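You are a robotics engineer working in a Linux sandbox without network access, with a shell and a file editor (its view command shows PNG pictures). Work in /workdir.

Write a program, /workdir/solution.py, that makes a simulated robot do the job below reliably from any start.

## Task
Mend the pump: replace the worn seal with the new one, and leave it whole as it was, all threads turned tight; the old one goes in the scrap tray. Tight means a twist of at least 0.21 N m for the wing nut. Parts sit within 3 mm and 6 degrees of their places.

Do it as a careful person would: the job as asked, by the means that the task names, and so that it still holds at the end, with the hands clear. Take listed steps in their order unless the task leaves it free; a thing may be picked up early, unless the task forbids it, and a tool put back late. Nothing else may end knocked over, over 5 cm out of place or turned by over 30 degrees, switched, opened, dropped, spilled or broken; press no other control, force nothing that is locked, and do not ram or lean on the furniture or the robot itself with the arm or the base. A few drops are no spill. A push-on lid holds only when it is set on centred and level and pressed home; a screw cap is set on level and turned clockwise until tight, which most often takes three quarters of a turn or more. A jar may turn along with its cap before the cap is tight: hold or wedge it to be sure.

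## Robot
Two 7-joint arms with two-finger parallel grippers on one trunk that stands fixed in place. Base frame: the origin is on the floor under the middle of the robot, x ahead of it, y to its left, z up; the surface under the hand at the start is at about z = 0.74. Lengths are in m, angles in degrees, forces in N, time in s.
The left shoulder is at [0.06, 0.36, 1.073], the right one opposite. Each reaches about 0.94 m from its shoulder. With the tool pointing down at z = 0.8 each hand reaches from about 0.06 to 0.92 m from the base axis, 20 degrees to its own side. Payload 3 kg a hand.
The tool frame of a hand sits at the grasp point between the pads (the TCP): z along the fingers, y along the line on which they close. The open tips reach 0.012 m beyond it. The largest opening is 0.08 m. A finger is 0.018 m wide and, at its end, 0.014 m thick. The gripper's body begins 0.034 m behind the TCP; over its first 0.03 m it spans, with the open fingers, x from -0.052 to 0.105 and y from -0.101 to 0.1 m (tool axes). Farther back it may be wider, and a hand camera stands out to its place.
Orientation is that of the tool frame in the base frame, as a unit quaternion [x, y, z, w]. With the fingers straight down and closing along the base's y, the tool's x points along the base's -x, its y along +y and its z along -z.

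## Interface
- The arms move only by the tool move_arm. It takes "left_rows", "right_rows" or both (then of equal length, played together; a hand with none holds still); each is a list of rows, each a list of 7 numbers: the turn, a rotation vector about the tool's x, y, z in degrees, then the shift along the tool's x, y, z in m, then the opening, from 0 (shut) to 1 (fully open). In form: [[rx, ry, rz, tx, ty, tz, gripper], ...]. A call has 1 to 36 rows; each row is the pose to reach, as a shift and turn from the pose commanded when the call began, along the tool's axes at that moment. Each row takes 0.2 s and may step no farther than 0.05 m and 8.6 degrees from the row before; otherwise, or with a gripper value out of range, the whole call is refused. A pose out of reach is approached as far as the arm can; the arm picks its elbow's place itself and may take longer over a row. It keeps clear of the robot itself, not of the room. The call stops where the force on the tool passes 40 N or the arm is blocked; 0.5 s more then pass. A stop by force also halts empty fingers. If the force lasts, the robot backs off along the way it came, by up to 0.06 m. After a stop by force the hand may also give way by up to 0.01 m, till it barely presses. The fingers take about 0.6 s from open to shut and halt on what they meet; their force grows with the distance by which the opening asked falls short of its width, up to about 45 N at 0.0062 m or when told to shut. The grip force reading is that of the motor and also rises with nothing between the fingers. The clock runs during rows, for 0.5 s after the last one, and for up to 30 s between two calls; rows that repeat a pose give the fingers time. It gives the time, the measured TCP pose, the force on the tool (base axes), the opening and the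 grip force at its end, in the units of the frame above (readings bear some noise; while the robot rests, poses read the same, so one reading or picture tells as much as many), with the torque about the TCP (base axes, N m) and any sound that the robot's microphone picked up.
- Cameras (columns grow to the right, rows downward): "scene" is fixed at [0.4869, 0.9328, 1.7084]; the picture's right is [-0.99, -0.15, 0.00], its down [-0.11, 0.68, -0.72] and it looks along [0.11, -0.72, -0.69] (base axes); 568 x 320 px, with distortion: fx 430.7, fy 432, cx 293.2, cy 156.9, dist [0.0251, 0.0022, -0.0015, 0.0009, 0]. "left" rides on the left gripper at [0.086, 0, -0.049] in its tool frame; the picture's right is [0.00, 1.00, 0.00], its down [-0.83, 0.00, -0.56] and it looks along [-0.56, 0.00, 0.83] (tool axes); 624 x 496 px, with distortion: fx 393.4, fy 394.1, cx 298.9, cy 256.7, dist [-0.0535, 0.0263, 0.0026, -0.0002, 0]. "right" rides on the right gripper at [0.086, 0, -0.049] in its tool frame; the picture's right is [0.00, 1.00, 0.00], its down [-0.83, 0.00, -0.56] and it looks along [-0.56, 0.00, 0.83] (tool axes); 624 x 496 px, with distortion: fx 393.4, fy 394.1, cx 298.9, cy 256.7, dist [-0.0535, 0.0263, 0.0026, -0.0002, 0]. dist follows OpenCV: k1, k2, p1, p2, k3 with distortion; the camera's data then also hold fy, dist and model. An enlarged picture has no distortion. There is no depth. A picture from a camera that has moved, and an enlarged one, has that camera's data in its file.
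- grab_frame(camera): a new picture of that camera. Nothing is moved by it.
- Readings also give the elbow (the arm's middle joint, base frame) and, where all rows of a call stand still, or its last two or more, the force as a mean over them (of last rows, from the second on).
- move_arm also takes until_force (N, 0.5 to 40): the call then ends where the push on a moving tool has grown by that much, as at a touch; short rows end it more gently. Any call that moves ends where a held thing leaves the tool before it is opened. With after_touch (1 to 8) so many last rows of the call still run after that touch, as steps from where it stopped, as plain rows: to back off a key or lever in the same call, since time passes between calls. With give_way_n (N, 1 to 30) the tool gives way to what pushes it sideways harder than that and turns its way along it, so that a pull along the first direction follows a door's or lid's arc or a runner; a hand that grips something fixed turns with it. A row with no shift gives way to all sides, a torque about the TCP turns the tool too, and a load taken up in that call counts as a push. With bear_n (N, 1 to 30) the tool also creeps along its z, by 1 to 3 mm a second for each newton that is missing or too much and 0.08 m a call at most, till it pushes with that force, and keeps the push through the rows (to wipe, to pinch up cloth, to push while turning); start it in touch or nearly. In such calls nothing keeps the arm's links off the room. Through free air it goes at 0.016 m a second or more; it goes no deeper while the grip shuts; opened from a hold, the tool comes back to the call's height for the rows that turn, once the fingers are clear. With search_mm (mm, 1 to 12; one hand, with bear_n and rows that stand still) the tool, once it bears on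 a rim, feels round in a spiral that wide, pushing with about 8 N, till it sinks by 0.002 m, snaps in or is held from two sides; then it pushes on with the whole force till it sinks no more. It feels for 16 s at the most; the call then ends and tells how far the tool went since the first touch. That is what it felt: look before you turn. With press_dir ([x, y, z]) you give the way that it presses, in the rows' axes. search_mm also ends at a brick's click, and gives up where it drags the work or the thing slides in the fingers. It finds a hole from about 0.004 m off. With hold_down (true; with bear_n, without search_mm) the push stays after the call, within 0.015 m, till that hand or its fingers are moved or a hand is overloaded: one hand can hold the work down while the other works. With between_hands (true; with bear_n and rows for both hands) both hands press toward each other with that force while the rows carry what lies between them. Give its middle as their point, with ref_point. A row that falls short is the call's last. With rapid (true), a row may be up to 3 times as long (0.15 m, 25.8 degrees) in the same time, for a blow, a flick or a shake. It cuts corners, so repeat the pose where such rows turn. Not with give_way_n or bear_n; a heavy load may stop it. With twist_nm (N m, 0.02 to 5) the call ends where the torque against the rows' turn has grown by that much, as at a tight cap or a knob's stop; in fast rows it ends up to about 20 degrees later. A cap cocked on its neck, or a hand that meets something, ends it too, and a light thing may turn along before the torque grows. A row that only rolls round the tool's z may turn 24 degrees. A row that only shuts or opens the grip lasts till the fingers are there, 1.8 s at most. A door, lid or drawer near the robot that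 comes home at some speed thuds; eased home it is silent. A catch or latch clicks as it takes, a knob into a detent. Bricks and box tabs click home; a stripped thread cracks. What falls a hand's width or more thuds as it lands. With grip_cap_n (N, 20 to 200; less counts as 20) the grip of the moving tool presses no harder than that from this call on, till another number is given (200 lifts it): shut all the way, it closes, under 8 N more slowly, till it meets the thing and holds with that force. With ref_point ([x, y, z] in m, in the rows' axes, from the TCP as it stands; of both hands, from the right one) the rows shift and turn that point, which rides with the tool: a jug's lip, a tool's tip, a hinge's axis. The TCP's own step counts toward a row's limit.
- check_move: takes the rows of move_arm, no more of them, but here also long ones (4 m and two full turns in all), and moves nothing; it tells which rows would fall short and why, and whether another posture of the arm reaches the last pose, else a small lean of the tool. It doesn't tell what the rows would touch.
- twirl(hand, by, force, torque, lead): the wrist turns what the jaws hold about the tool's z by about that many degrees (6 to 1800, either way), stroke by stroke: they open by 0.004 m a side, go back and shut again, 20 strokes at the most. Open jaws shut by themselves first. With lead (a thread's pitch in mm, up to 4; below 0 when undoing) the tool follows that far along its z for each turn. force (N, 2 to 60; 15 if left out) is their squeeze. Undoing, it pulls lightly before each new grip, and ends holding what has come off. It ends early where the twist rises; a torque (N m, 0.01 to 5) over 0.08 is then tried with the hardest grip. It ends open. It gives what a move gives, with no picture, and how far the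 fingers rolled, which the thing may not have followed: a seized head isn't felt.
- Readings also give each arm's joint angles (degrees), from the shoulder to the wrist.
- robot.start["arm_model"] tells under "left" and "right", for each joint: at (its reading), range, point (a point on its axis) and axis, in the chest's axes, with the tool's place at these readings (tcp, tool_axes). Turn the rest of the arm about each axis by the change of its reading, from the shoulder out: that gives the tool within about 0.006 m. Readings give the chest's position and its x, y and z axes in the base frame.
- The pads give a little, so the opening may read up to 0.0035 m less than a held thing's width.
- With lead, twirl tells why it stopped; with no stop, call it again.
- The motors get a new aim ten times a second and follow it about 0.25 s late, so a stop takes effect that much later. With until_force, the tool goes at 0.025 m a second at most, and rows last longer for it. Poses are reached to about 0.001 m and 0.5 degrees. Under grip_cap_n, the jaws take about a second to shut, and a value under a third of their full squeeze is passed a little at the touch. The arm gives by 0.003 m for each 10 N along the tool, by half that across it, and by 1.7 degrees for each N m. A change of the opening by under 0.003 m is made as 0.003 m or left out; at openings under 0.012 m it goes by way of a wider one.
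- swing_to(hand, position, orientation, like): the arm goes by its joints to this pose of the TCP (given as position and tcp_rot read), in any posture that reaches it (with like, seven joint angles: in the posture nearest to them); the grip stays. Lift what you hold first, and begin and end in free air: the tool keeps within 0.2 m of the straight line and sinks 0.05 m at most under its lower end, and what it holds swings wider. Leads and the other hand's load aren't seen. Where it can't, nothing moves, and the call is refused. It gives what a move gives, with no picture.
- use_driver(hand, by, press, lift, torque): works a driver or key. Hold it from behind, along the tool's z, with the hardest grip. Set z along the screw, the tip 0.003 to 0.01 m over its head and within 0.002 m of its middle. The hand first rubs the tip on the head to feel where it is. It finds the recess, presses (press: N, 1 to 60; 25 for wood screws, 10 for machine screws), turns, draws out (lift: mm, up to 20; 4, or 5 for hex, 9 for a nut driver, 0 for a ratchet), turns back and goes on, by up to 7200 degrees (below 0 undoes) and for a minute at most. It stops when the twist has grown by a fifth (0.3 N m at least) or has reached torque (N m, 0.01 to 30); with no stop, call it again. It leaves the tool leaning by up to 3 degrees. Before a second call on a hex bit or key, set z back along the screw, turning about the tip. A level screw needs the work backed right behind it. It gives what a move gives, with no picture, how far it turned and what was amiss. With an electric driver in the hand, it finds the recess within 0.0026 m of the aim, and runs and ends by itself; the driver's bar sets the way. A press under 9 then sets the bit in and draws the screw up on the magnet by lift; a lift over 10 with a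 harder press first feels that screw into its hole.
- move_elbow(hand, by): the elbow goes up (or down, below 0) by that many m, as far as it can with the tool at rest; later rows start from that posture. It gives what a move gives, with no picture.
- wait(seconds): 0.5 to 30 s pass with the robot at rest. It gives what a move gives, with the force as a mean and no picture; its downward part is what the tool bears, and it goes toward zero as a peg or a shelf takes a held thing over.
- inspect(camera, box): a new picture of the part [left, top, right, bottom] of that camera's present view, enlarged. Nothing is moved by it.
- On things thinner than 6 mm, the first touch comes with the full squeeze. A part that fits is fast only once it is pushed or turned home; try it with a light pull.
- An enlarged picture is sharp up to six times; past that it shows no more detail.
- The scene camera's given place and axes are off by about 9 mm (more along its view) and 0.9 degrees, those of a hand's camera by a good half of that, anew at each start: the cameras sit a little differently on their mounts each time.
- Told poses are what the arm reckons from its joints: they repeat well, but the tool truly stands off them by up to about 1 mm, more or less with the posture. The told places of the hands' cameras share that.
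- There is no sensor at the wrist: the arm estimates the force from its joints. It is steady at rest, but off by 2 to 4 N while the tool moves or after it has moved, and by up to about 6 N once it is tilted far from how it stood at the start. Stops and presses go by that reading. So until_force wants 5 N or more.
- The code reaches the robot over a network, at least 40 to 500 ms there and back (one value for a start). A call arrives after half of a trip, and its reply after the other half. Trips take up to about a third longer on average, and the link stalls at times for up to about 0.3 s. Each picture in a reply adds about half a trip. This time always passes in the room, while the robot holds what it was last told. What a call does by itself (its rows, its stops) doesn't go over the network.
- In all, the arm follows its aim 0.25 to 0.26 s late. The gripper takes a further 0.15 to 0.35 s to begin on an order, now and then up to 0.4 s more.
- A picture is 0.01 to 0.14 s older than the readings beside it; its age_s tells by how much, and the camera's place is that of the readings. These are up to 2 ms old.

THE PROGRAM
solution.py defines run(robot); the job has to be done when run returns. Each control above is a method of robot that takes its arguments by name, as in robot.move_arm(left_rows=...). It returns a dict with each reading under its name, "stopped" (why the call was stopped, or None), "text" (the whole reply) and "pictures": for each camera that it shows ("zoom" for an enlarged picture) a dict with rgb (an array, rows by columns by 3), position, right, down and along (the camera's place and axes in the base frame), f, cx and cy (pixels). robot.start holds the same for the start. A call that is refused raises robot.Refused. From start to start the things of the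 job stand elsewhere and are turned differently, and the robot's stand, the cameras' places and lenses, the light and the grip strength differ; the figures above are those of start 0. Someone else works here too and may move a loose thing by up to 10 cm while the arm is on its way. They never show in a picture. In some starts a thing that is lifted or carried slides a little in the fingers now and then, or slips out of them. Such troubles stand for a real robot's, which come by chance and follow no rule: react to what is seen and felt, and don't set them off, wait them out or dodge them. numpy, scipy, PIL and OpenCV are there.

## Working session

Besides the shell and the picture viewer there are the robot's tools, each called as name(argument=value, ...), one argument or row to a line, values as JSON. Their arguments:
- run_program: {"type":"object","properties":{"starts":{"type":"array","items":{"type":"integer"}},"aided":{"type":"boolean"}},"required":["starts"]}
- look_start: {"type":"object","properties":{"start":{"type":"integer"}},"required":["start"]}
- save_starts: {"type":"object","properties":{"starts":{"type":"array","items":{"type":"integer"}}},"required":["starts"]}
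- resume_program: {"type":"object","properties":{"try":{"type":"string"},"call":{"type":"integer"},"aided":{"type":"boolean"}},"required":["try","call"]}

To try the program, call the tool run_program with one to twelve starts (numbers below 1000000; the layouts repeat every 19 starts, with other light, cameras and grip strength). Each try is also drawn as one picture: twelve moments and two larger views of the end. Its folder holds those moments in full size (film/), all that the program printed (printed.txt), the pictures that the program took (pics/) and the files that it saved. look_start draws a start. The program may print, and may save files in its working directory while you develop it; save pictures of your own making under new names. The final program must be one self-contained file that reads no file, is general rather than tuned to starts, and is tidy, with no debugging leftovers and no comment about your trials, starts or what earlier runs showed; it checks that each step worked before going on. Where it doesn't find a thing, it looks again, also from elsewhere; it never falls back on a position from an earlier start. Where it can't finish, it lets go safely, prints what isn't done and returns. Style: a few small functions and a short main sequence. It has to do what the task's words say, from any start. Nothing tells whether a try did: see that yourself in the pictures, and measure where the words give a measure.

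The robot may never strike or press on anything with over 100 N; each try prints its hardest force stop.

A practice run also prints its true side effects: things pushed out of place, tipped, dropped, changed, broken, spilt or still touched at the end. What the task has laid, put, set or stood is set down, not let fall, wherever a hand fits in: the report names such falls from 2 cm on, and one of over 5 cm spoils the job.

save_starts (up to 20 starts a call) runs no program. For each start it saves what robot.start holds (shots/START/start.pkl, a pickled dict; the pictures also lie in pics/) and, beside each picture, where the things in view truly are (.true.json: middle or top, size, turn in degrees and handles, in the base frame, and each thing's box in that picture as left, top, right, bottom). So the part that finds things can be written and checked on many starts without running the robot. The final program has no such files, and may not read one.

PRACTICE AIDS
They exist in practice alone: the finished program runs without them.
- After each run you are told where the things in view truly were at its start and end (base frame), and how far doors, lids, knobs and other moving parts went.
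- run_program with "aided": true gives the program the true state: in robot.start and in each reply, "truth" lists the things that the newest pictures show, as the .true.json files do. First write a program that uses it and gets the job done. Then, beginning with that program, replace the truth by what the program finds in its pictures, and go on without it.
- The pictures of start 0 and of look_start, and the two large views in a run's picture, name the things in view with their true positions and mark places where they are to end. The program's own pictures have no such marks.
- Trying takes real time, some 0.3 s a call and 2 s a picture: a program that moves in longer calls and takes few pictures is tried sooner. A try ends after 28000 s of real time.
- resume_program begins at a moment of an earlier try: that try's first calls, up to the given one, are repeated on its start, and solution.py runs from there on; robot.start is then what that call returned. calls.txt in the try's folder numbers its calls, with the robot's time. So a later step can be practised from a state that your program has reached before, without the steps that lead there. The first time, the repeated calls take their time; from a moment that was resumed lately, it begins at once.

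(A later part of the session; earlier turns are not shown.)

```bash
cd /workdir; cat runs/037_start4/log.txt | cut -c1-210 | head -260
```

```text
  1 3s r travel<travel n12 [ 0.3596 -0.4204  1.0801] [0. 0. 0.] F [-1.0, -1.1, -0.6] Tz 0.07 gap 0.08  
  2 5s l travel<find_pump n8 [0.3798 0.3004 1.0994] [ 0.  -0.1  0. ] F [1.8, -1.2, -0.1] Tz 0.1 gap 0.08  
  4 8s l travel<find_pump n11 [ 0.3798 -0.0002  1.0999] [ 0.   0.  -0.1] F [0.8, -2.3, -0.6] Tz -0.11 gap 0.08  
  6 10s l travel<find_pump n8 [0.5398 0.1001 1.1002] [0. 0. 0.] F [-0.2, -1.8, -0.4] Tz -0.02 gap 0.08  
  8 16s l calibrate_left<survey n4 [0.6143 0.028  1.0599] [0. 0. 0.] F [0.0, -1.4, 0.1] Tz 0.09 gap 0.08  
  10 19s l calibrate_left<survey n8 [0.6147 0.2883 1.0601] [0. 0. 0.] F [-0.1, -1.6, -1.6] Tz -0.09 gap 0.08  
  12 22s l calibrate_left<survey n11 [0.6451 0.1884 0.9399] [ 0.   0.2 69.8] F [0.6, -0.6, 0.5] Tz -0.02 gap 0.08  
  14 24s l calibrate_left<survey n11 [0.6344 0.158  0.9399] [ 0.2 -0.1  0.2] F [0.3, -1.0, -1.2] Tz -0.19 gap 0.08  
  16 28s l calibrate_left<survey n13 [0.6753 0.1276 0.9401] [  0.2   0.1 -80.2] F [0.0, -0.3, -0.7] Tz -0.07 gap 0.08  
  18 31s l calibrate_left<survey n14 [0.6747 0.1579 0.9502] [   0.    -0.2 -170.1] F [0.3, -1.2, -1.5] Tz -0.11 gap 0.08  
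  20 34s l calibrate_left<survey n10 [0.675  0.158  0.9004] [  -0.     0.3 -109.7] F [0.4, -1.5, -0.1] Tz -0.02 gap 0.08  
  22 39s l calibrate_left<survey n20 [0.6747 0.158  0.9002] [ 0.  -0.1 20. ] F [-0.5, -0.7, -1.0] Tz -0.26 gap 0.08  
    23 calib [0.6747 0.16   0.74  ] yaw 0.1 tilt 0 mount [2.5957 0.6519 1.9197] [-0.0739  0.2465 -0.0158] [0.64 0.64 0.59 0.59 0.65 0.66 0.63 0.61] 
  24 47s l feel_height<calibrate_left n2 [0.6748 0.1603 0.8788] [ 0.  0. 20.] F [-0.3, -1.0, -1.4] Tz -0.26 gap 0.0218  
  25 48s l lower<feel_height n10 [0.6745 0.1601 0.8662] [ 0.  0. 20.] F [0.4, -1.1, 1.4] Tz -0.17 gap 0.0218  stopped in row 6 (left hand): the force on the tool changed by as much as was asked; the commanded p
  26 50s l lower<feel_height n6 [0.6745 0.16   0.8662] [ 0.  0. 20.] F [0.3, -1.5, 1.9] Tz -0.19 gap 0.0218  stopped in row 3 (left hand): the force on the tool changed by as much as was asked; the commanded po
  27 51s l feel_height<calibrate_left n3 [0.6746 0.1603 0.9168] [ 0.  -0.1 20. ] F [0.9, -0.6, -0.8] Tz -0.18 gap 0.0218  
    27 calib [0.6747 0.16   0.7397] yaw 0.1 tilt 0 mount [2.5911 0.4953 2.1708] [-0.0696  0.2473 -0.0142] [0.64 0.64 0.59 0.59 0.65 0.66 0.63 0.61] 
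    27 spot leaflet span 0.330 agree 0.84 [0.8013 0.181  0.7397] yaw 0.8 tilt 0 moved [-23.4  21.    0. ] TRUE [0.894, 0.183, 0.873] yaw -89.0 tilt 0
    27 spot leaflet span 0.330 agree 0.89 [0.8013 0.1809 0.7397] yaw 0.8 tilt 0 moved [-23.4  20.9   0. ] TRUE [0.894, 0.183, 0.873] yaw -89.0 tilt 0
    27 spot leaflet span 0.330 agree 0.57 [0.8095 0.1773 0.7397] yaw 4.2 tilt 0 moved [-15.2  17.3   0. ] TRUE [0.894, 0.183, 0.873] yaw -89.0 tilt 0
    27 spot tray span 0.330 agree 0.77 [0.5478 0.1177 0.7397] yaw -84.7 tilt 0 moved [-126.9  -42.4    0. ] TRUE [0.548, 0.119, 0.751] yaw 92.0 tilt 0
    27 spot tray span 0.330 agree 0.82 [0.5478 0.118  0.7397] yaw -85.4 tilt 0 moved [-127.  -42.    0.] TRUE [0.548, 0.119, 0.751] yaw 92.0 tilt 0
    27 spot tray span 0.330 agree 0.76 [0.5477 0.1207 0.7397] yaw 90.2 tilt 0 moved [-127.   -39.3    0. ] TRUE [0.548, 0.119, 0.751] yaw 92.0 tilt 0
    27 spot new seal span 0.330 agree 0.89 [ 0.6905 -0.0276  0.7397] yaw -2.1 tilt 0 moved [  15.8 -187.6    0. ] TRUE [0.691, -0.028, 0.747] yaw 32.0 tilt 0
    27 spot new seal span 0.330 agree 0.91 [ 0.6908 -0.0278  0.7397] yaw -0.8 tilt 0 moved [  16.1 -187.9    0. ] TRUE [0.691, -0.028, 0.747] yaw 32.0 tilt 0
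    27 spot new seal span 0.330 agree 0.33 [0.6142 0.2284 0.7397] yaw 14.9 tilt 0 moved [-60.5  68.4   0. ] TRUE [0.691, -0.028, 0.747] yaw 32.0 tilt 0
  28 66s l travel<travel n14 [0.3607 0.4198 1.0795] [0.1 0.1 0.1] F [1.3, -2.1, 0.5] Tz -0.02 gap 0.0218  
  29 69s r travel<calibrate_right n16 [ 0.6244 -0.0103  0.9599] [-0.2  0.  80. ] F [0.2, -1.8, -1.9] Tz 0.09 gap 0.08  
  31 72s r travel<calibrate_right n8 [0.5343 0.0597 0.9598] [-0.2 -0.2 50.1] F [2.4, -1.1, 0.4] Tz -0.13 gap 0.08  
  33 74s r travel<calibrate_right n8 [0.5344 0.0602 0.9598] [-0.1 -0.1 14.9] F [0.6, -1.6, -0.2] Tz -0.05 gap 0.08  
    34 calib [0.6747 0.16   0.7397] yaw 0.1 tilt 0 mount [ 2.2843 -0.8296  1.7708] [0.4238 0.5002 0.687 ] [0.64 0.63 0.62] 
  35 80s r travel<travel n17 [ 0.3596 -0.42    1.0803] [-0.2 -0.2  0.2] F [1.5, 0.9, -0.8] Tz 0.03 gap 0.08  
  36 83s l travel<unscrew n14 [0.6532 0.2057 0.8817] [0.1 0.1 0.2] F [0.9, -1.6, -0.7] Tz -0.07 gap 0.0172  
    37 spot wing nut 1 span 0.008 agree 0.44 [0.6527 0.2061 0.8177] yaw -89.7 tilt 0 moved [-0.4 -0.2  0. ] TRUE [0.653, 0.206, 0.826] yaw -90.0 tilt 0
  38 88s l travel<take n16 [0.6529 0.206  0.8818] [  0.1  -0.1 -89.8] F [-0.3, 0.1, 0.2] Tz -0.02 gap 0.0172  
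    39 spot wing nut 1 span 0.008 agree 0.70 [0.653  0.2063 0.8177] yaw -89.9 tilt 0 moved [0.2 0.2 0. ] TRUE [0.653, 0.206, 0.826] yaw -90.0 tilt 0
  40 90s l settle<take n2 [0.6531 0.2063 0.8539] [  0.2  -0.1 -89.8] F [-0.1, -0.8, -1.1] Tz -0.11 gap 0.0172  
  41 swing err [ 0.1 -0.2  0.1] 
  42 93s l lower<take n9 [0.6535 0.206  0.8316] [  0.1  -0.1 -89.8] F [0.7, -1.4, -0.6] Tz -0.01 gap 0.0172  
  43 94s l grip<take n2 [0.6537 0.206  0.8316] [  0.1  -0.1 -89.8] F [2.0, -1.4, -0.4] Tz -0.04 gap 0.0109  
  44 96s l unscrew<remove n9 [0.6537 0.2065 0.8321] [ 0.2 -0.1 80.3] F [2.8, -1.0, 0.6] Tz 0.03 gap 0.0109  
  45 103s l unscrew<remove n23 [0.6536 0.2065 0.8333] [ 0.2 -0.1 80.5] F [2.9, -0.1, 0.4] Tz -0.06 gap 0.0109  
  46 109s l unscrew<remove n23 [0.6536 0.2061 0.8331] [ 0.1 -0.1 80.3] F [0.8, -1.2, 0.3] Tz -0.07 gap 0.0109  
  47 115s l unscrew<remove n23 [0.6537 0.2067 0.8333] [ 0.2 -0.  80.3] F [3.3, -2.0, -0.6] Tz 0.02 gap 0.0109  
  48 121s l unscrew<remove n23 [0.6536 0.2059 0.8346] [ 0.   0.  80.2] F [-0.7, -0.9, -1.6] Tz -0.09 gap 0.0109  
  49 127s l unscrew<remove n23 [0.6536 0.2059 0.8348] [-0.1 -0.1 80. ] F [0.7, 0.3, 0.3] Tz 0.13 gap 0.0109  
  50 133s l unscrew<remove n23 [0.6535 0.206  0.8353] [-0.  -0.2 79.9] F [0.9, -1.4, -1.0] Tz 0.06 gap 0.0109  
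  51 139s l unscrew<remove n23 [0.6535 0.2062 0.8359] [-0.  -0.2 80. ] F [1.2, -1.5, -0.2] Tz -0.19 gap 0.0109  
  52 146s l unscrew<remove n23 [0.6534 0.2064 0.8365] [ 0.1 -0.1 80.3] F [2.7, -1.0, -0.4] Tz 0.05 gap 0.0109  
  53 152s l unscrew<remove n23 [0.6535 0.2068 0.8369] [ 0.   0.  80.2] F [4.1, -2.0, 1.1] Tz 0.04 gap 0.0109  
  54 159s l unscrew<remove n23 [0.6535 0.2063 0.8374] [-0.  -0.2 80.1] F [1.7, 0.1, -1.0] Tz -0.17 gap 0.0109  
  55 165s l unscrew<remove n23 [0.6536 0.2065 0.8378] [ 0.1 -0.1 80.2] F [2.4, -0.3, -0.4] Tz -0.02 gap 0.0109  
  56 172s l comes_along<unscrew n24 [0.6533 0.2067 0.8424] [-0.1  0.1 80.1] F [1.6, -0.2, -1.0] Tz -0.11 gap 0.0109  
  57 176s l travel<set_down n19 [0.4941 0.22   0.7716] [  0.1  -0.  -19.7] F [0.0, 0.1, 1.3] Tz -0.01 gap 0.0109  
  58 178s l lower<set_down n8 [0.4948 0.2198 0.7536] [  0.1  -0.  -19.7] F [-0.2, -0.4, 0.5] Tz -0.04 gap 0.0109  
  59 180s l grip<let_go n2 [0.4948 0.2197 0.7536] [  0.1  -0.  -20.2] F [-0.8, -0.1, 0.8] Tz -0.07 gap 0.016  
  60 181s l let_go<set_down n3 [0.4944 0.2195 0.803 ] [  0.1  -0.1 -20.2] F [1.0, -1.0, -2.0] Tz -0.03 gap 0.016  
    61 spot wing nut 1 span 0.008 agree 0.57 [0.4942 0.2194 0.7397] yaw -19.7 tilt 0 moved [-0.6 -0.4  0. ] TRUE [0.495, 0.219, 0.748] yaw -20.0 tilt 0
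  62 184s l travel<unscrew n9 [0.653  0.1135 0.8814] [ 0.1  0.1 -0.2] F [-0.3, -1.1, -1.5] Tz -0.18 gap 0.016  
    63 spot wing nut 2 span 0.008 agree 0.41 [0.6531 0.1135 0.8177] yaw -92.1 tilt 0 moved [-0.1 -0.3  0. ] TRUE [0.653, 0.114, 0.826] yaw -90.0 tilt 0
  64 186s l travel<take n4 [0.6529 0.1136 0.8816] [-0.   0.1  0.2] F [-0.1, -1.1, -1.1] Tz -0.15 gap 0.016  
    65 spot wing nut 2 span 0.008 agree 0.42 [0.6532 0.1137 0.8177] yaw -86.9 tilt 0 moved [-0.  -0.1  0. ] TRUE [0.653, 0.114, 0.826] yaw -90.0 tilt 0
Trying again: the wing nut 2 is not where it was
  65 hunt wing nut 2 from [0.6532 0.1138 0.8177] yaw 0.1 tilt 0
  66 189s l travel<lookout n7 [0.5779 0.1137 0.9897] [-0.1 -0.2  0.2] F [1.1, -1.7, -1.8] Tz 0.0 gap 0.08  
    92 scan wing nut 2 span 0.12 tiles 25: 0.51 [0.6498 0.1144 0.8207] yaw -88.1 tilt 4; 0.48 [0.7041 0.216  0.7518] yaw -153.0 tilt 91;
  93 233s l travel<lookout n14 [0.6387 0.0706 0.9297] [-0.1  0.1 75. ] F [-0.5, -0.6, 0.2] Tz 0.13 gap 0.08  
    94 confirm wing nut 2 [0.6527 0.1143 0.8169] yaw -89.4 tilt 4 [0.51 0.41] TRUE [0.653, 0.114, 0.826] yaw -90.0 tilt 0
found wing nut 2 [653. 114. 825.] tilt 4 in 29 calls TRUE [0.653, 0.114, 0.826] yaw -90.0 tilt 0
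  95 241s l travel<unscrew n27 [0.6569 0.1129 0.8807] [  0.    0.  -89.4] F [0.4, -1.8, 0.2] Tz 0.03 gap 0.0168  
    96 spot wing nut 2 span 0.008 agree 0.49 [0.6526 0.1133 0.8169] yaw -88.6 tilt 4 moved [-0.1 -1.   0. ] TRUE [0.653, 0.114, 0.826] yaw -90.0 tilt 0
  97 243s l travel<take n4 [0.6536 0.113  0.8812] [  0.    0.  -88.5] F [0.2, -0.5, -0.8] Tz -0.13 gap 0.0168  
    98 spot wing nut 2 span 0.008 agree 0.53 [0.6525 0.1132 0.8169] yaw -89.5 tilt 4 moved [-0.1 -0.1  0. ] TRUE [0.653, 0.114, 0.826] yaw -90.0 tilt 0
  99 245s l settle<take n2 [0.6535 0.1129 0.853 ] [ -0.1  -0.1 -89.4] F [0.5, -1.0, 0.6] Tz -0.09 gap 0.0168  
  100 swing err [-0.  -0.1  0.2] 
  101 248s l lower<take n9 [0.6535 0.1128 0.8311] [  0.   -0.2 -89.4] F [0.2, -0.3, 1.1] Tz -0.21 gap 0.0168  
  102 249s l grip<take n2 [0.6536 0.1128 0.8311] [ -0.1  -0.1 -89.4] F [-0.1, -0.1, 2.1] Tz -0.21 gap 0.0109  
  103 251s l unscrew<remove n8 [0.654  0.1145 0.8316] [-0.1 -0.2 65.3] F [2.3, 0.2, -0.3] Tz 0.05 gap 0.0109  
  104 257s l unscrew<remove n23 [0.6536 0.114  0.8319] [-0.2 -0.1 65. ] F [-0.9, -1.0, 0.2] Tz 0.05 gap 0.0109  
  105 263s l unscrew<remove n23 [0.6535 0.1138 0.8319] [ 0.2 -0.  64.9] F [-1.4, -1.1, -0.4] Tz -0.13 gap 0.0109  
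  106 269s l unscrew<remove n23 [0.6538 0.1141 0.833 ] [ 0.1 -0.1 65.3] F [3.0, -0.8, -1.5] Tz -0.03 gap 0.0109  
  107 276s l unscrew<remove n23 [0.6539 0.1143 0.8335] [ 0.1 -0.2 65.5] F [1.5, -1.4, 0.0] Tz -0.08 gap 0.0109  
  108 282s l unscrew<remove n23 [0.6537 0.1143 0.8341] [ 0.1 -0.1 65.3] F [2.6, -2.1, 0.0] Tz -0.03 gap 0.0109  
  109 288s l unscrew<remove n23 [0.6535 0.1136 0.8343] [ 0.  0. 65.] F [-0.1, -1.4, -0.2] Tz -0.09 gap 0.0109  
  110 294s l unscrew<remove n23 [0.6534 0.1134 0.835 ] [-0.1 -0.1 65.3] F [-1.1, -0.2, -0.6] Tz 0.02 gap 0.0109  
  111 300s l unscrew<remove n23 [0.6536 0.1139 0.8352] [ 0.1 -0.1 65.3] F [-0.1, -0.7, -0.2] Tz 0.06 gap 0.0109  
  112 307s l unscrew<remove n23 [0.6538 0.1141 0.8354] [-0.2 -0.1 65.3] F [3.1, -0.5, 0.2] Tz 0.03 gap 0.0109  
  113 313s l unscrew<remove n23 [0.6534 0.1142 0.836 ] [-0.  -0.2 65.3] F [5.4, 0.1, -1.2] Tz 0.04 gap 0.0109  
  114 319s l unscrew<remove n23 [0.6534 0.1141 0.8365] [-0.1 -0.2 65.3] F [2.5, -1.7, -0.5] Tz 0.12 gap 0.0109  
  115 326s l unscrew<remove n23 [0.6535 0.1139 0.8376] [ 0.3 -0.1 65.3] F [-0.1, -0.2, 0.3] Tz -0.03 gap 0.0109  
  116 332s l comes_along<unscrew n24 [0.6531 0.1138 0.8422] [-0.2  0.  65. ] F [-0.4, -0.7, -2.4] Tz -0.16 gap 0.0109  
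  117 336s l travel<set_down n18 [0.4557 0.1207 0.7721] [ -0.   -0.1 -19.7] F [0.6, -0.2, 0.7] Tz 0.07 gap 0.0109  
  118 338s l lower<set_down n8 [0.4552 0.1209 0.7538] [  0.    0.  -19.7] F [-0.2, -1.2, 0.4] Tz -0.09 gap 0.0109  
  119 340s l grip<let_go n2 [0.4551 0.1208 0.7538] [  0.   0. -20.] F [-0.5, -1.7, 0.1] Tz -0.08 gap 0.016  
  120 341s l let_go<set_down n3 [0.4548 0.1207 0.8039] [  0.   0. -20.] F [-0.6, -0.7, -2.4] Tz -0.01 gap 0.016  
    121 spot wing nut 2 span 0.008 agree 0.56 [0.4546 0.1208 0.7397] yaw -20.3 tilt 0 moved [-0.   0.6  0. ] TRUE [0.455, 0.121, 0.748] yaw 160.0 tilt 0
  122 348s l travel<unscrew n26 [0.7261 0.1604 0.8812] [   0.1    0.1 -180.1] F [-1.3, -1.0, -0.5] Tz 0.06 gap 0.016  
    123 spot wing nut 3 span 0.008 agree 0.42 [0.7267 0.1602 0.8177] yaw 88.6 tilt 0 moved [1.  0.1 0. ] TRUE [0.726, 0.16, 0.826] yaw -90.0 tilt 0
  124 352s l travel<take n16 [0.7271 0.1604 0.8814] [ -0.1   0.1 -91.5] F [0.1, -0.9, -1.5] Tz -0.12 gap 0.016  
    125 spot wing nut 3 span 0.008 agree 0.65 [0.726  0.1597 0.8177] yaw 90.1 tilt 0 moved [-0.7 -0.5  0. ] TRUE [0.726, 0.16, 0.826] yaw -90.0 tilt 0
  126 354s l settle<take n2 [0.7258 0.1603 0.8534] [ -0.1   0.1 -90. ] F [0.5, -1.1, -0.6] Tz -0.19 gap 0.016  
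  127 swing err [-0.2  0.2  0. ] 
  128 357s l lower<take n9 [0.7257 0.1598 0.8318] [ -0.1   0.1 -90. ] F [0.6, -1.3, 0.3] Tz -0.27 gap 0.016  
  129 358s l grip<take n2 [0.7261 0.1598 0.8319] [ -0.2   0.  -90. ] F [2.0, -1.2, 0.8] Tz -0.23 gap 0.0109  
  130 360s l unscrew<remove n5 [0.7264 0.16   0.8319] [-0.1 -0.2  0.5] F [4.1, -0.1, 0.1] Tz -0.16 gap 0.0109  
  131 366s l unscrew<remove n23 [0.726 0.16  0.832] [-0.1 -0.3  0.1] F [-0.5, -0.2, -0.8] Tz -0.1 gap 0.0109  
  132 372s l unscrew<remove n23 [0.7264 0.16   0.8331] [-0.2 -0.2  0.5] F [2.0, -1.4, -0.6] Tz -0.1 gap 0.0109  
  133 378s l unscrew<remove n23 [0.7259 0.16   0.8336] [-0.2 -0.1  0.3] F [1.3, -0.6, -2.5] Tz 0.06 gap 0.0109  
  134 384s l unscrew<remove n23 [0.7265 0.16   0.8341] [-0.2 -0.1  0.2] F [3.0, -2.3, -1.3] Tz -0.07 gap 0.0109  
  135 391s l unscrew<remove n23 [0.7267 0.16   0.8339] [-0.2 -0.2  0.3] F [2.6, -0.8, -0.5] Tz -0.08 gap 0.0109  
  136 397s l unscrew<remove n23 [0.7264 0.1599 0.8349] [ 0.  -0.1  0.5] F [3.0, -0.8, -0.7] Tz -0.08 gap 0.0109  
  137 403s l unscrew<remove n23 [0.726  0.1599 0.8362] [ 0.  -0.1  0.2] F [-0.2, 0.4, 0.5] Tz 0.04 gap 0.0109  
  138 409s l unscrew<remove n23 [0.7262 0.1599 0.836 ] [-0.1 -0.3  0.1] F [3.9, -2.7, -1.3] Tz -0.03 gap 0.0109  
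  139 416s l unscrew<remove n23 [0.7263 0.1599 0.8367] [-0.1 -0.2  0.3] F [3.6, -0.7, -1.1] Tz -0.11 gap 0.0109  
  140 422s l unscrew<remove n23 [0.7264 0.1602 0.8373] [ 0.1 -0.2  0.5] F [2.6, -1.7, -1.0] Tz 0.01 gap 0.0109  
  141 428s l unscrew<remove n23 [0.7263 0.1602 0.8375] [-0.1 -0.1  0.3] F [-1.1, -0.7, -0.7] Tz -0.15 gap 0.0109  
  142 434s l comes_along<unscrew n24 [0.7261 0.1599 0.8424] [-0.2  0.2  0.2] F [0.1, -2.8, -1.1] Tz -0.02 gap 0.0109  
  143 439s l travel<set_down n19 [0.4943 0.2799 0.7714] [  0.1  -0.1 -19.9] F [1.2, -1.5, 0.6] Tz -0.1 gap 0.0109  
  144 441s l lower<set_down n8 [0.4947 0.2801 0.7535] [  0.1  -0.1 -19.9] F [-0.7, -1.0, 0.9] Tz -0.05 gap 0.0109  
  145 442s l grip<let_go n2 [0.4948 0.28   0.7535] [  0.1  -0.1 -19.9] F [-0.4, -1.1, 0.5] Tz -0.07 gap 0.016  
  146 444s l let_go<set_down n3 [0.4944 0.2801 0.8027] [  0.1  -0.1 -19.9] F [-0.2, -0.5, -1.5] Tz -0.1 gap 0.016  
    147 spot wing nut 3 span 0.008 agree 0.58 [0.4941 0.28   0.7397] yaw 160.6 tilt 0 moved [-0.6 -0.2  0. ] TRUE [0.495, 0.28, 0.748] yaw -20.0 tilt 0
  148 447s l travel<take n9 [0.6748 0.1597 0.8921] [  0.1  -0.  -19.9] F [0.8, -2.4, -1.0] Tz -0.07 gap 0.0441  
    149 spot casing span 0.008 agree 0.63 [0.6748 0.1597 0.7917] yaw 0.2 tilt 0 moved [ 0.1 -0.3  0. ] TRUE [0.676, 0.16, 0.823] yaw -90.0 tilt 0
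  150 449s l settle<take n2 [0.6748 0.16   0.8634] [  0.1  -0.  -20. ] F [0.4, -1.3, -0.5] Tz 0.01 gap 0.0441  
  151 swing err [0.1 0.  0. ] 
  152 452s l lower<take n9 [0.675  0.1597 0.8418] [  0.1  -0.1 -19.9] F [1.7, -0.3, 1.4] Tz -0.06 gap 0.0441  
  153 454s l grip<take n2 [0.6752 0.1601 0.8417] [ -0.   -0.1 -19.7] F [2.0, -1.7, 0.2] Tz -0.05 gap 0.0324  
  154 457s l lift<pull_off n13 [0.6747 0.1594 0.8897] [  0.1  -0.1 -19.9] F [-0.2, -1.8, -8.6] Tz 0.03 gap 0.0324  
  155 462s l travel<set_down n18 [0.5743 0.4202 0.8073] [  0.    0.  -19.9] F [0.3, -0.7, -6.5] Tz -0.03 gap 0.0324  
  156 464s l lower<set_down n8 [0.5749 0.4196 0.7905] [  0.    0.  -19.9] F [0.4, -0.7, -3.1] Tz 0.06 gap 0.0324  
  157 465s l grip<let_go n2 [0.5752 0.4198 0.7894] [  0.    0.  -19.9] F [0.6, -1.6, 0.8] Tz 0.08 gap 0.0445  
  158 466s l let_go<set_down n3 [0.5745 0.4202 0.8393] [  0.    0.  -19.8] F [0.6, -0.3, 0.0] Tz -0.06 gap 0.0445  
    159 spot casing span 0.008 agree 0.69 [0.575  0.4196 0.7397] yaw -1.7 tilt 0 moved [0.1 0.  0. ] TRUE [0.576, 0.419, 0.771] yaw -92.0 tilt 0
  160 470s l travel<take n11 [0.6744 0.1596 0.8857] [  0.    0.  -19.8] F [0.7, -1.3, -1.7] Tz -0.03 gap 0.0273  
    161 spot retainer span 0.008 agree 0.72 [0.6747 0.16   0.8217] yaw -4.0 tilt 0 moved [0. 0. 0.] TRUE [0.675, 0.16, 0.828] yaw -90.0 tilt 0
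  162 472s l settle<take n2 [0.6752 0.1601 0.8585] [  0.    0.  -23.9] F [0.5, -1.5, -0.8] Tz 0.02 gap 0.0273  
  163 swing err [0.5 0.5 0.2] 
  164 475s l lower<take n9 [0.675  0.1601 0.8362] [  0.    0.  -23.8] F [-0.1, 0.1, 0.8] Tz 0.09 gap 0.0273  
  165 476s l grip<take n2 [0.6749 0.16   0.8363] [  0.    0.  -23.8] F [-0.7, -0.7, 0.9] Tz 0.13 gap 0.0164  
  166 478s l lift<pull_off n6 [0.6744 0.1598 0.8546] [  0.    0.  -23.9] F [-0.4, -0.7, -3.1] Tz -0.05 gap 0.0164 pop 
  167 482s l travel<set_down n16 [0.4545 0.1799 0.7723] [ -0.   -0.1 -20. ] F [-0.4, -1.1, 0.0] Tz 0.02 gap 0.0164  
  168 484s l lower<set_down n8 [0.4547 0.1794 0.7544] [ -0.   -0.1 -20. ] F [0.4, -0.8, 2.3] Tz 0.0 gap 0.0164  
  169 485s l grip<let_go n2 [0.4546 0.1794 0.7539] [ -0.   -0.1 -20. ] F [0.8, -0.9, 1.1] Tz -0.08 gap 0.0277  
  170 486s l let_go<set_down n3 [0.4545 0.1804 0.8033] [ -0.   -0.1 -20. ] F [0.0, -0.1, -2.0] Tz -0.01 gap 0.0277  
    171 spot retainer span 0.008 agree 0.80 [0.4547 0.18   0.7397] yaw -4.9 tilt 0 moved [0.  0.6 0. ] TRUE [0.455, 0.18, 0.747] yaw -87.0 tilt 0
  172 489s l travel<take n9 [0.6741 0.1606 0.8738] [ -0.   -0.1 -20. ] F [-1.0, -0.1, -1.3] Tz -0.02 gap 0.0277  
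    173 spot impeller span 0.008 agree 0.62 [0.6748 0.1598 0.8027] yaw -7.9 tilt 0 moved [ 0.1 -0.2  0. ] TRUE [0.675, 0.16, 0.812] yaw -90.0 tilt 0
  174 490s l settle<take n3 [0.6751 0.1603 0.8463] [  0.   0. -28.] F [-0.9, -1.9, 0.1] Tz 0.09 gap 0.0277  
  175 swing err [0.2 0.1 0. ] 
  176 494s l lower<take n9 [0.6751 0.1598 0.8243] [  0.    0.  -27.9] F [-0.4, -0.1, 0.3] Tz 0.0 gap 0.0277  
  177 495s l grip<take n2 [0.675  0.1598 0.8243] [  0.    0.  -27.9] F [-0.6, -0.6, 0.4] Tz 0.0 gap 0.0183  
  178 497s l lift<prise_off n7 [0.6748 0.1605 0.8451] [  0.    0.  -27.9] F [0.4, -1.5, -2.9] Tz -0.06 gap 0.0183  
  179 500s l prise_off<remove n13 [0.6747 0.1593 0.8455] [ -0.3   0.1 -27.9] F [0.2, -0.7, -0.8] Tz -0.11 gap 0.0183  
  180 502s l lift<prise_off n6 [0.6746 0.1597 0.8642] [ -0.1  -0.1 -28. ] F [-0.5, -1.3, -3.8] Tz -0.18 gap 0.0183  
    181 spot worn seal span 0.004 agree 0.79 [0.6748 0.1603 0.7887] yaw 1.5 tilt 0 moved [0.1 0.2 0. ] TRUE [0.675, 0.16, 0.796] yaw -88.0 tilt 0
  182 507s l travel<set_down n18 [0.435  0.04   0.7792] [ -0.1   0.  -20. ] F [-0.2, 0.0, -1.0] Tz -0.17 gap 0.0183  
  183 509s l lower<set_down n8 [0.4347 0.0397 0.7616] [ -0.2   0.  -19.8] F [0.8, -1.2, 1.2] Tz -0.09 gap 0.0183  
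  184 510s l grip<let_go n2 [0.4347 0.0397 0.7607] [ -0.2   0.  -19.8] F [1.4, -1.0, 0.9] Tz -0.05 gap 0.0293  
  185 511s l let_go<set_down n3 [0.4346 0.0397 0.8107] [ -0.2   0.  -19.8] F [-0.2, -0.9, -1.2] Tz -0.19 gap 0.0293  
    186 spot impeller span 0.008 agree 0.63 [0.4349 0.0392 0.7397] yaw 3.6 tilt 0 moved [ 0.2 -0.4  0. ] TRUE [0.435, 0.04, 0.749] yaw -82.0 tilt 0
  187 514s l travel<take n10 [0.6744 0.1605 0.8554] [ -0.2   0.  -19.8] F [-0.4, -0.6, -1.1] Tz 0.1 gap 0.0335  
    188 spot worn seal span 0.008 agree 0.78 [0.6752 0.1601 0.7887] yaw 2.1 tilt 0 moved [ 0.4 -0.2  0. ] TRUE [0.675, 0.16, 0.796] yaw -88.0 tilt 0
  189 515s l settle<take n2 [0.6747 0.1602 0.8266] [ -0.2   0.  -19.3] F [1.0, -0.2, -0.1] Tz 0.2 gap 0.0335  
  190 swing err [-0.3  0.  -0.4] 
  191 518s l lower<take n9 [0.6752 0.1601 0.8056] [ -0.2   0.  -19.3] F [-1.1, -1.7, -0.4] Tz 0.16 gap 0.0335  
  192 520s l grip<take n2 [0.6752 0.16   0.8056] [ -0.2   0.  -19.3] F [-1.2, -1.8, -0.2] Tz 0.13 gap 0.0218  
  193 523s l lift<pull_off n14 [0.6755 0.1605 0.8563] [ -0.2   0.  -19.3] F [0.2, -2.2, -1.8] Tz -0.06 gap 0.0218  
  194 527s l travel<set_down n17 [0.4145 0.2405 0.7745] [ -0.1  -0.1 -19.7] F [-0.2, -0.9, 0.3] Tz 0.08 gap 0.0218  
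  195 530s l lower<set_down n8 [0.4149 0.2401 0.7563] [ -0.2  -0.1 -19.7] F [0.0, -0.9, 1.0] Tz 0.05 gap 0.0218  
  196 531s l grip<let_go n2 [0.4147 0.24   0.7556] [ -0.2  -0.1 -20.1] F [0.1, -0.7, -0.9] Tz 0.0 gap 0.0335  
  197 532s l let_go<set_down n3 [0.4145 0.2401 0.8057] [ -0.2  -0.1 -20.1] F [1.1, -1.5, -2.9] Tz -0.06 gap 0.0335  
    198 spot worn seal span 0.008 agree 0.63 [0.4135 0.2368 0.7397] yaw 1.7 tilt 0 moved [-1.5 -3.3  0. ] TRUE [0.414, 0.237, 0.747] yaw -89.0 tilt 0
  199 534s l travel<take n4 [0.4135 0.2368 0.8067] [ -0.1  -0.2 -18.4] F [-0.3, -1.6, 0.0] Tz 0.0 gap 0.0335  
    200 spot worn seal span 0.008 agree 0.65 [0.4136 0.237  0.7397] yaw 0.1 tilt 0 moved [0.2 0.2 0. ] TRUE [0.414, 0.237, 0.747] yaw -89.0 tilt 0
  201 535s l settle<take n2 [0.4138 0.2375 0.7776] [ -0.2   0.  -19.9] F [-0.3, -2.4, 0.7] Tz 0.02 gap 0.0335  
  202 swing err [ 0.1  0.2 -0.4] 
  203 538s l lower<take n9 [0.4139 0.2371 0.756 ] [ -0.1   0.  -19.9] F [1.1, -1.6, 0.6] Tz 0.11 gap 0.0335  
  204 540s l grip<take n2 [0.4139 0.2371 0.756 ] [ -0.1   0.  -19.9] F [1.1, -1.3, 0.6] Tz 0.1 gap 0.0218  
  205 541s l pick<fetch n3 [0.4134 0.2372 0.7811] [ -0.2   0.  -19.9] F [0.8, -0.5, -2.1] Tz -0.05 gap 0.0218  
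  206 544s l travel<set_down n11 [0.5475 0.1182 0.7783] [ -0.2   0.  -19.9] F [-1.8, -0.3, 1.9] Tz -0.07 gap 0.0218  
  207 546s l lower<set_down n8 [0.5478 0.1175 0.7601] [ -0.1   0.  -19.9] F [0.3, -1.2, 2.6] Tz 0.02 gap 0.0218  
  208 547s l grip<let_go n2 [0.5478 0.1175 0.7601] [ -0.1   0.  -19.9] F [0.4, -1.1, 1.5] Tz 0.03 gap 0.0328  
  209 548s l let_go<set_down n3 [0.5475 0.118  0.8098] [ -0.1   0.  -19.9] F [0.6, -1.5, 0.0] Tz -0.18 gap 0.0328  
    210 spot worn seal span 0.008 agree 0.73 [0.5473 0.1173 0.7437] yaw 1.5 tilt 0 moved [-0.5 -0.1  0. ] TRUE [0.548, 0.117, 0.751] yaw -88.0 tilt 0
    211 spot tray span 0.015 agree 0.77 [0.5501 0.1177 0.7397] yaw -87.6 tilt 0 moved [ 2.4 -0.3  0. ] TRUE [0.548, 0.119, 0.751] yaw 92.0 tilt 0
  212 552s l travel<take n9 [ 0.691  -0.0273  0.8057] [  0.1   0.1 -20.9] F [-0.3, -0.7, -0.7] Tz 0.01 gap 0.0328  
    213 spot new seal span 0.008 agree 0.83 [ 0.6902 -0.0274  0.7397] yaw -1.8 tilt 0 moved [-0.6  0.4  0. ] TRUE [0.691, -0.028, 0.747] yaw 32.0 tilt 0
  214 553s l settle<take n2 [ 0.6901 -0.0276  0.778 ] [  0.1  -0.  -22. ] F [0.7, -2.1, -0.5] Tz -0.05 gap 0.0328  
  215 swing err [-0.  -0.2 -0.3] 
  216 556s l lower<take n9 [ 0.6903 -0.0279  0.7562] [  0.1  -0.  -21.9] F [0.4, -2.0, 0.4] Tz 0.06 gap 0.0328  
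  217 558s l grip<take n2 [ 0.6903 -0.0279  0.756 ] [  0.1  -0.  -21.9] F [0.6, -1.9, 0.3] Tz 0.06 gap 0.023  
  218 559s l pick<fetch n3 [ 0.6897 -0.0278  0.7807] [  0.1  -0.  -21.9] F [-0.2, -1.5, -2.1] Tz 0.09 gap 0.023  
  219 562s l travel<bring n13 [0.6743 0.1596 0.8568] [  0.    0.1 -19.9] F [2.2, -0.8, -1.9] Tz -0.03 gap 0.023  
  220 563s l settle<bring n2 [0.6743 0.1595 0.8567] [  0.    0.1 -19.9] F [2.3, -1.1, -1.9] Tz -0.04 gap 0.023  
  221 swing err [-0.3 -0.5 -0.4] 
  222 568s l lower<slide_on n19 [0.675  0.1596 0.805 ] [  0.    0.1 -19.9] F [-1.1, -1.3, 3.2] Tz 0.08 gap 0.023  
  223 570s l grip<let_go n2 [0.6749 0.1598 0.8046] [  0.    0.1 -19.8] F [-0.4, -0.2, 1.3] Tz 0.09 gap 0.0339  
  224 571s l let_go<leave n3 [0.6744 0.1602 0.8537] [  0.    0.1 -19.9] F [0.9, -1.0, -1.2] Tz 0.01 gap 0.0339  
    225 spot new seal span 0.004 agree 0.79 [0.6747 0.1598 0.7887] yaw 4.2 tilt 0 moved [-0.  -0.2  0. ] TRUE [0.675, 0.159, 0.796] yaw 35.0 tilt 0
  226 575s l travel<take n10 [0.4351 0.039  0.8108] [ -0.1  -0.2 -16.7] F [0.1, -0.8, 0.9] Tz 0.19 gap 0.0289  
    227 spot impeller span 0.008 agree 0.65 [0.4348 0.0394 0.7397] yaw 9.0 tilt 0 moved [-0.1  0.3  0. ] TRUE [0.435, 0.04, 0.749] yaw -82.0 tilt 0
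  228 576s l settle<take n2 [0.4344 0.0395 0.7829] [  0.1   0.1 -10.9] F [0.7, -0.1, 0.8] Tz 0.05 gap 0.0289  
  229 swing err [-0.4  0.1 -0.2] 
  230 579s l lower<take n9 [0.4348 0.0393 0.7609] [  0.    0.1 -11. ] F [0.7, 0.0, -0.2] Tz 0.01 gap 0.0289  
  231 580s l grip<take n2 [0.4348 0.0393 0.7609] [  0.1   0.1 -11. ] F [0.5, 0.1, -0.2] Tz 0.0 gap 0.0179  
  232 582s l pick<fetch n3 [0.4349 0.0395 0.7863] [  0.1   0.1 -11. ] F [-0.4, -0.7, -2.5] Tz -0.11 gap 0.0179  
  233 586s l travel<bring n18 [0.6745 0.1606 0.862 ] [ -0.   -0.1 -20. ] F [0.5, -0.8, -1.5] Tz -0.15 gap 0.0179  
  234 587s l settle<bring n2 [0.6744 0.1605 0.8622] [ -0.   -0.1 -20. ] F [0.4, -0.8, -1.8] Tz -0.16 gap 0.0179  
  235 swing err [-0.4  0.5 -0.1] 
  236 591s l lower<slide_on n14 [0.6751 0.16   0.8237] [ -0.   -0.1 -20. ] F [-0.4, -0.6, -0.2] Tz -0.11 gap 0.0179  
  237 592s l grip<let_go n2 [0.6751 0.1601 0.8237] [ -0.   -0.1 -20. ] F [-0.6, -0.6, -0.3] Tz -0.12 gap 0.0293  
  238 593s l let_go<leave n3 [0.6748 0.1598 0.8728] [ -0.   -0.2 -20. ] F [0.9, -1.8, -1.6] Tz -0.05 gap 0.0293  
    239 spot impeller span 0.004 agree 0.64 [0.6747 0.16   0.8027] yaw -0.2 tilt 0 moved [ 0. -0.  0.] TRUE [0.675, 0.16, 0.812] yaw -92.0 tilt 0
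  240 597s l travel<take n9 [0.4548 0.1802 0.8038] [ -0.   -0.2 -24.8] F [0.7, -0.9, -1.6] Tz 0.07 gap 0.0293  
    241 spot retainer span 0.008 agree 0.79 [0.4543 0.1798 0.7397] yaw -14.9 tilt 0 moved [-0.4 -0.2  0. ] TRUE [0.455, 0.18, 0.747] yaw -87.0 tilt 0
  242 598s l settle<take n3 [0.4541 0.18   0.7763] [  0.    0.1 -35.2] F [0.0, -1.2, 0.3] Tz 0.01 gap 0.0293  
  243 swing err [-0.2  0.2  0.2] 
  244 602s l lower<take n9 [0.4541 0.1795 0.7544] [  0.    0.1 -35. ] F [0.5, -1.1, 0.6] Tz -0.03 gap 0.0293  
  245 603s l grip<take n2 [0.4541 0.1795 0.7544] [  0.    0.1 -35. ] F [0.3, -0.9, 0.7] Tz -0.02 gap 0.0172  
  246 604s l pick<fetch n3 [0.454  0.1797 0.7793] [  0.    0.1 -35. ] F [-0.1, -2.4, -1.7] Tz -0.15 gap 0.0172  
  247 608s l travel<bring n16 [0.6749 0.1598 0.8549] [ -0.1   0.  -19.9] F [-1.2, -2.0, -1.4] Tz -0.04 gap 0.0172  
  248 609s l settle<bring n2 [0.6748 0.1599 0.8549] [ -0.1   0.  -19.9] F [-1.1, -2.1, -1.4] Tz -0.04 gap 0.0172  
  249 swing err [ 0.1 -0.1 -0.3] 
  250 612s l lower<press_on n8 [0.6748 0.1602 0.8375] [ -0.1   0.  -19.9] F [0.9, -1.4, 0.7] Tz -0.16 gap 0.0172  stopped in row 8 (left hand): the force on the tool changed by as much as was asked; the command
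  251 613s l lower<press_on n2 [0.6749 0.1601 0.8375] [ -0.1   0.  -19.9] F [0.7, -1.6, 2.3] Tz -0.15 gap 0.0172  
  252 614s l press_on<persist n4 [0.6749 0.16   0.8373] [ -0.1  -0.1 -19.9] F [-4.6, 0.3, 14.2] Tz -0.17 gap 0.0172  
  253 615s l press_on<persist n2 [0.6747 0.1602 0.8362] [ -0.1  -0.1 -19.9] F [-6.6, 1.4, 15.9] Tz -0.17 gap 0.0172 snap 
  254 616s l comes_along<press_on n2 [0.6747 0.1602 0.8362] [  0.    0.  -19.9] F [4.6, -2.4, -8.5] Tz -0.15 gap 0.0172  
  255 617s l press_on<persist n2 [0.6748 0.1602 0.8362] [  0.2  -0.2 -19.9] F [0.5, -1.6, -0.7] Tz -0.15 gap 0.0172  
  256 618s l grip<let_go n2 [0.6748 0.1603 0.8362] [  0.1  -0.1 -19.9] F [0.8, -1.0, -1.2] Tz -0.16 gap 0.0281  
  257 620s l let_go<leave n3 [0.6744 0.1596 0.8855] [  0.1  -0.1 -19.9] F [0.3, -1.5, 0.0] Tz 0.01 gap 0.0281  
    258 spot retainer span 0.004 agree 0.74 [0.6747 0.16   0.8217] yaw -3.9 tilt 0 moved [-0. -0.  0.] TRUE [0.675, 0.16, 0.828] yaw -74.0 tilt 0
  259 623s l travel<take n11 [0.5746 0.4201 0.8388] [ -0.   -0.2 -21.7] F [-0.3, -1.3, 0.1] Tz -0.15 gap 0.0441  
    260 spot casing span 0.008 agree 0.69 [0.5746 0.4196 0.7397] yaw -1.7 tilt 0 moved [-0.3  0.   0. ] TRUE [0.576, 0.419, 0.771] yaw -92.0 tilt 0
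  261 626s l settle<take n2 [0.5747 0.4198 0.8113] [ -0.   -0.1 -21.7] F [0.4, -1.2, -0.4] Tz -0.04 gap 0.0441  
  262 swing err [ 0.1  0.1 -0.4] 
  263 629s l lower<take n9 [0.5749 0.4197 0.7895] [ -0.   -0.1 -21.7] F [0.3, -1.5, 1.4] Tz -0.19 gap 0.0441  
  264 631s l grip<take n2 [0.5749 0.4197 0.7895] [ -0.   -0.1 -21.7] F [0.3, -2.3, 1.5] Tz -0.19 gap 0.0324  
  265 632s l pick<fetch n3 [0.5742 0.4192 0.8138] [ -0.   -0.1 -21.7] F [-0.1, -1.0, -8.5] Tz -0.09 gap 0.0324  
  266 637s l travel<bring n18 [0.6745 0.1598 0.8909] [  0.1  -0.1 -19.8] F [-0.2, -0.7, -7.5] Tz -0.12 gap 0.0324  
  267 638s l settle<bring n2 [0.6744 0.16   0.8908] [  0.1  -0.1 -19.8] F [-0.2, -0.9, -7.7] Tz -0.14 gap 0.0324  
  268 swing err [-0.2  0.1  0.1] 
  269 642s l lower<slide_on n18 [0.6749 0.1605 0.8416] [ -0.   -0.1 -19.6] F [-0.1, -0.5, -3.1] Tz -0.05 gap 0.0324  
  270 644s l grip<let_go n2 [0.6745 0.1599 0.8408] [ -0.   -0.1 -20.1] F [1.0, -0.6, 0.1] Tz -0.05 gap 0.0445  
  271 645s l let_go<leave n3 [0.6744 0.1597 0.8909] [ -0.   -0.1 -20.1] F [-0.3, -0.1, -1.3] Tz -0.02 gap 0.0445  
    272 spot casing span 0.004 agree 0.62 [0.6745 0.1601 0.7917] yaw -0.6 tilt 0 moved [-0.2  0.1  0. ] TRUE [0.676, 0.16, 0.823] yaw -91.0 tilt 0
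  273 649s l travel<take n9 [0.4942 0.2806 0.8037] [  0.    0.  -19.2] F [0.3, -1.0, 1.2] Tz 0.02 gap 0.0164  
    274 spot wing nut 3 span 0.008 agree 0.57 [0.4941 0.2802 0.7397] yaw 161.0 tilt 0 moved [-0.1  0.2  0. ] TRUE [0.495, 0.28, 0.748] yaw -20.0 tilt 0
  275 651s l settle<take n2 [0.4935 0.2805 0.7753] [  0.    0.  -19.1] F [-1.0, -1.2, -1.0] Tz 0.02 gap 0.0164  
  276 swing err [-0.7  0.2 -0.4] 
  277 654s l lower<take n9 [0.4944 0.2802 0.7535] [  0.    0.  -19.1] F [-0.3, -1.4, -0.6] Tz -0.1 gap 0.0164  
  278 655s l grip<take n2 [0.4944 0.2802 0.7535] [  0.    0.  -19.1] F [-0.2, -1.4, -0.5] Tz -0.11 gap 0.0109  
  279 656s l pick<fetch n3 [0.494  0.2805 0.7789] [  0.    0.  -19.1] F [0.2, -0.5, -1.2] Tz -0.18 gap 0.0109  
  280 661s l travel<bring n19 [0.7253 0.1602 0.8521] [-0.1 -0.1  0. ] F [0.5, 0.3, -0.2] Tz 0.06 gap 0.0109  
  281 662s l settle<bring n2 [0.7253 0.1601 0.8523] [-0.1 -0.1  0. ] F [0.5, 0.2, -0.2] Tz 0.07 gap 0.0109  
  282 swing err [-0.3  0.2 -0.3] 
  283 665s l lower<screw_on n6 [0.7254 0.16   0.8376] [-0.1 -0.1  0. ] F [-0.4, -0.6, -0.4] Tz -0.08 gap 0.0109  stopped in row 6 (left hand): the force on the tool changed by as much as was asked; the commande
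  284 666s l lower<screw_on n2 [0.7254 0.16   0.8376] [-0.1 -0.1  0. ] F [-0.3, -0.8, -0.3] Tz -0.08 gap 0.0109  
```

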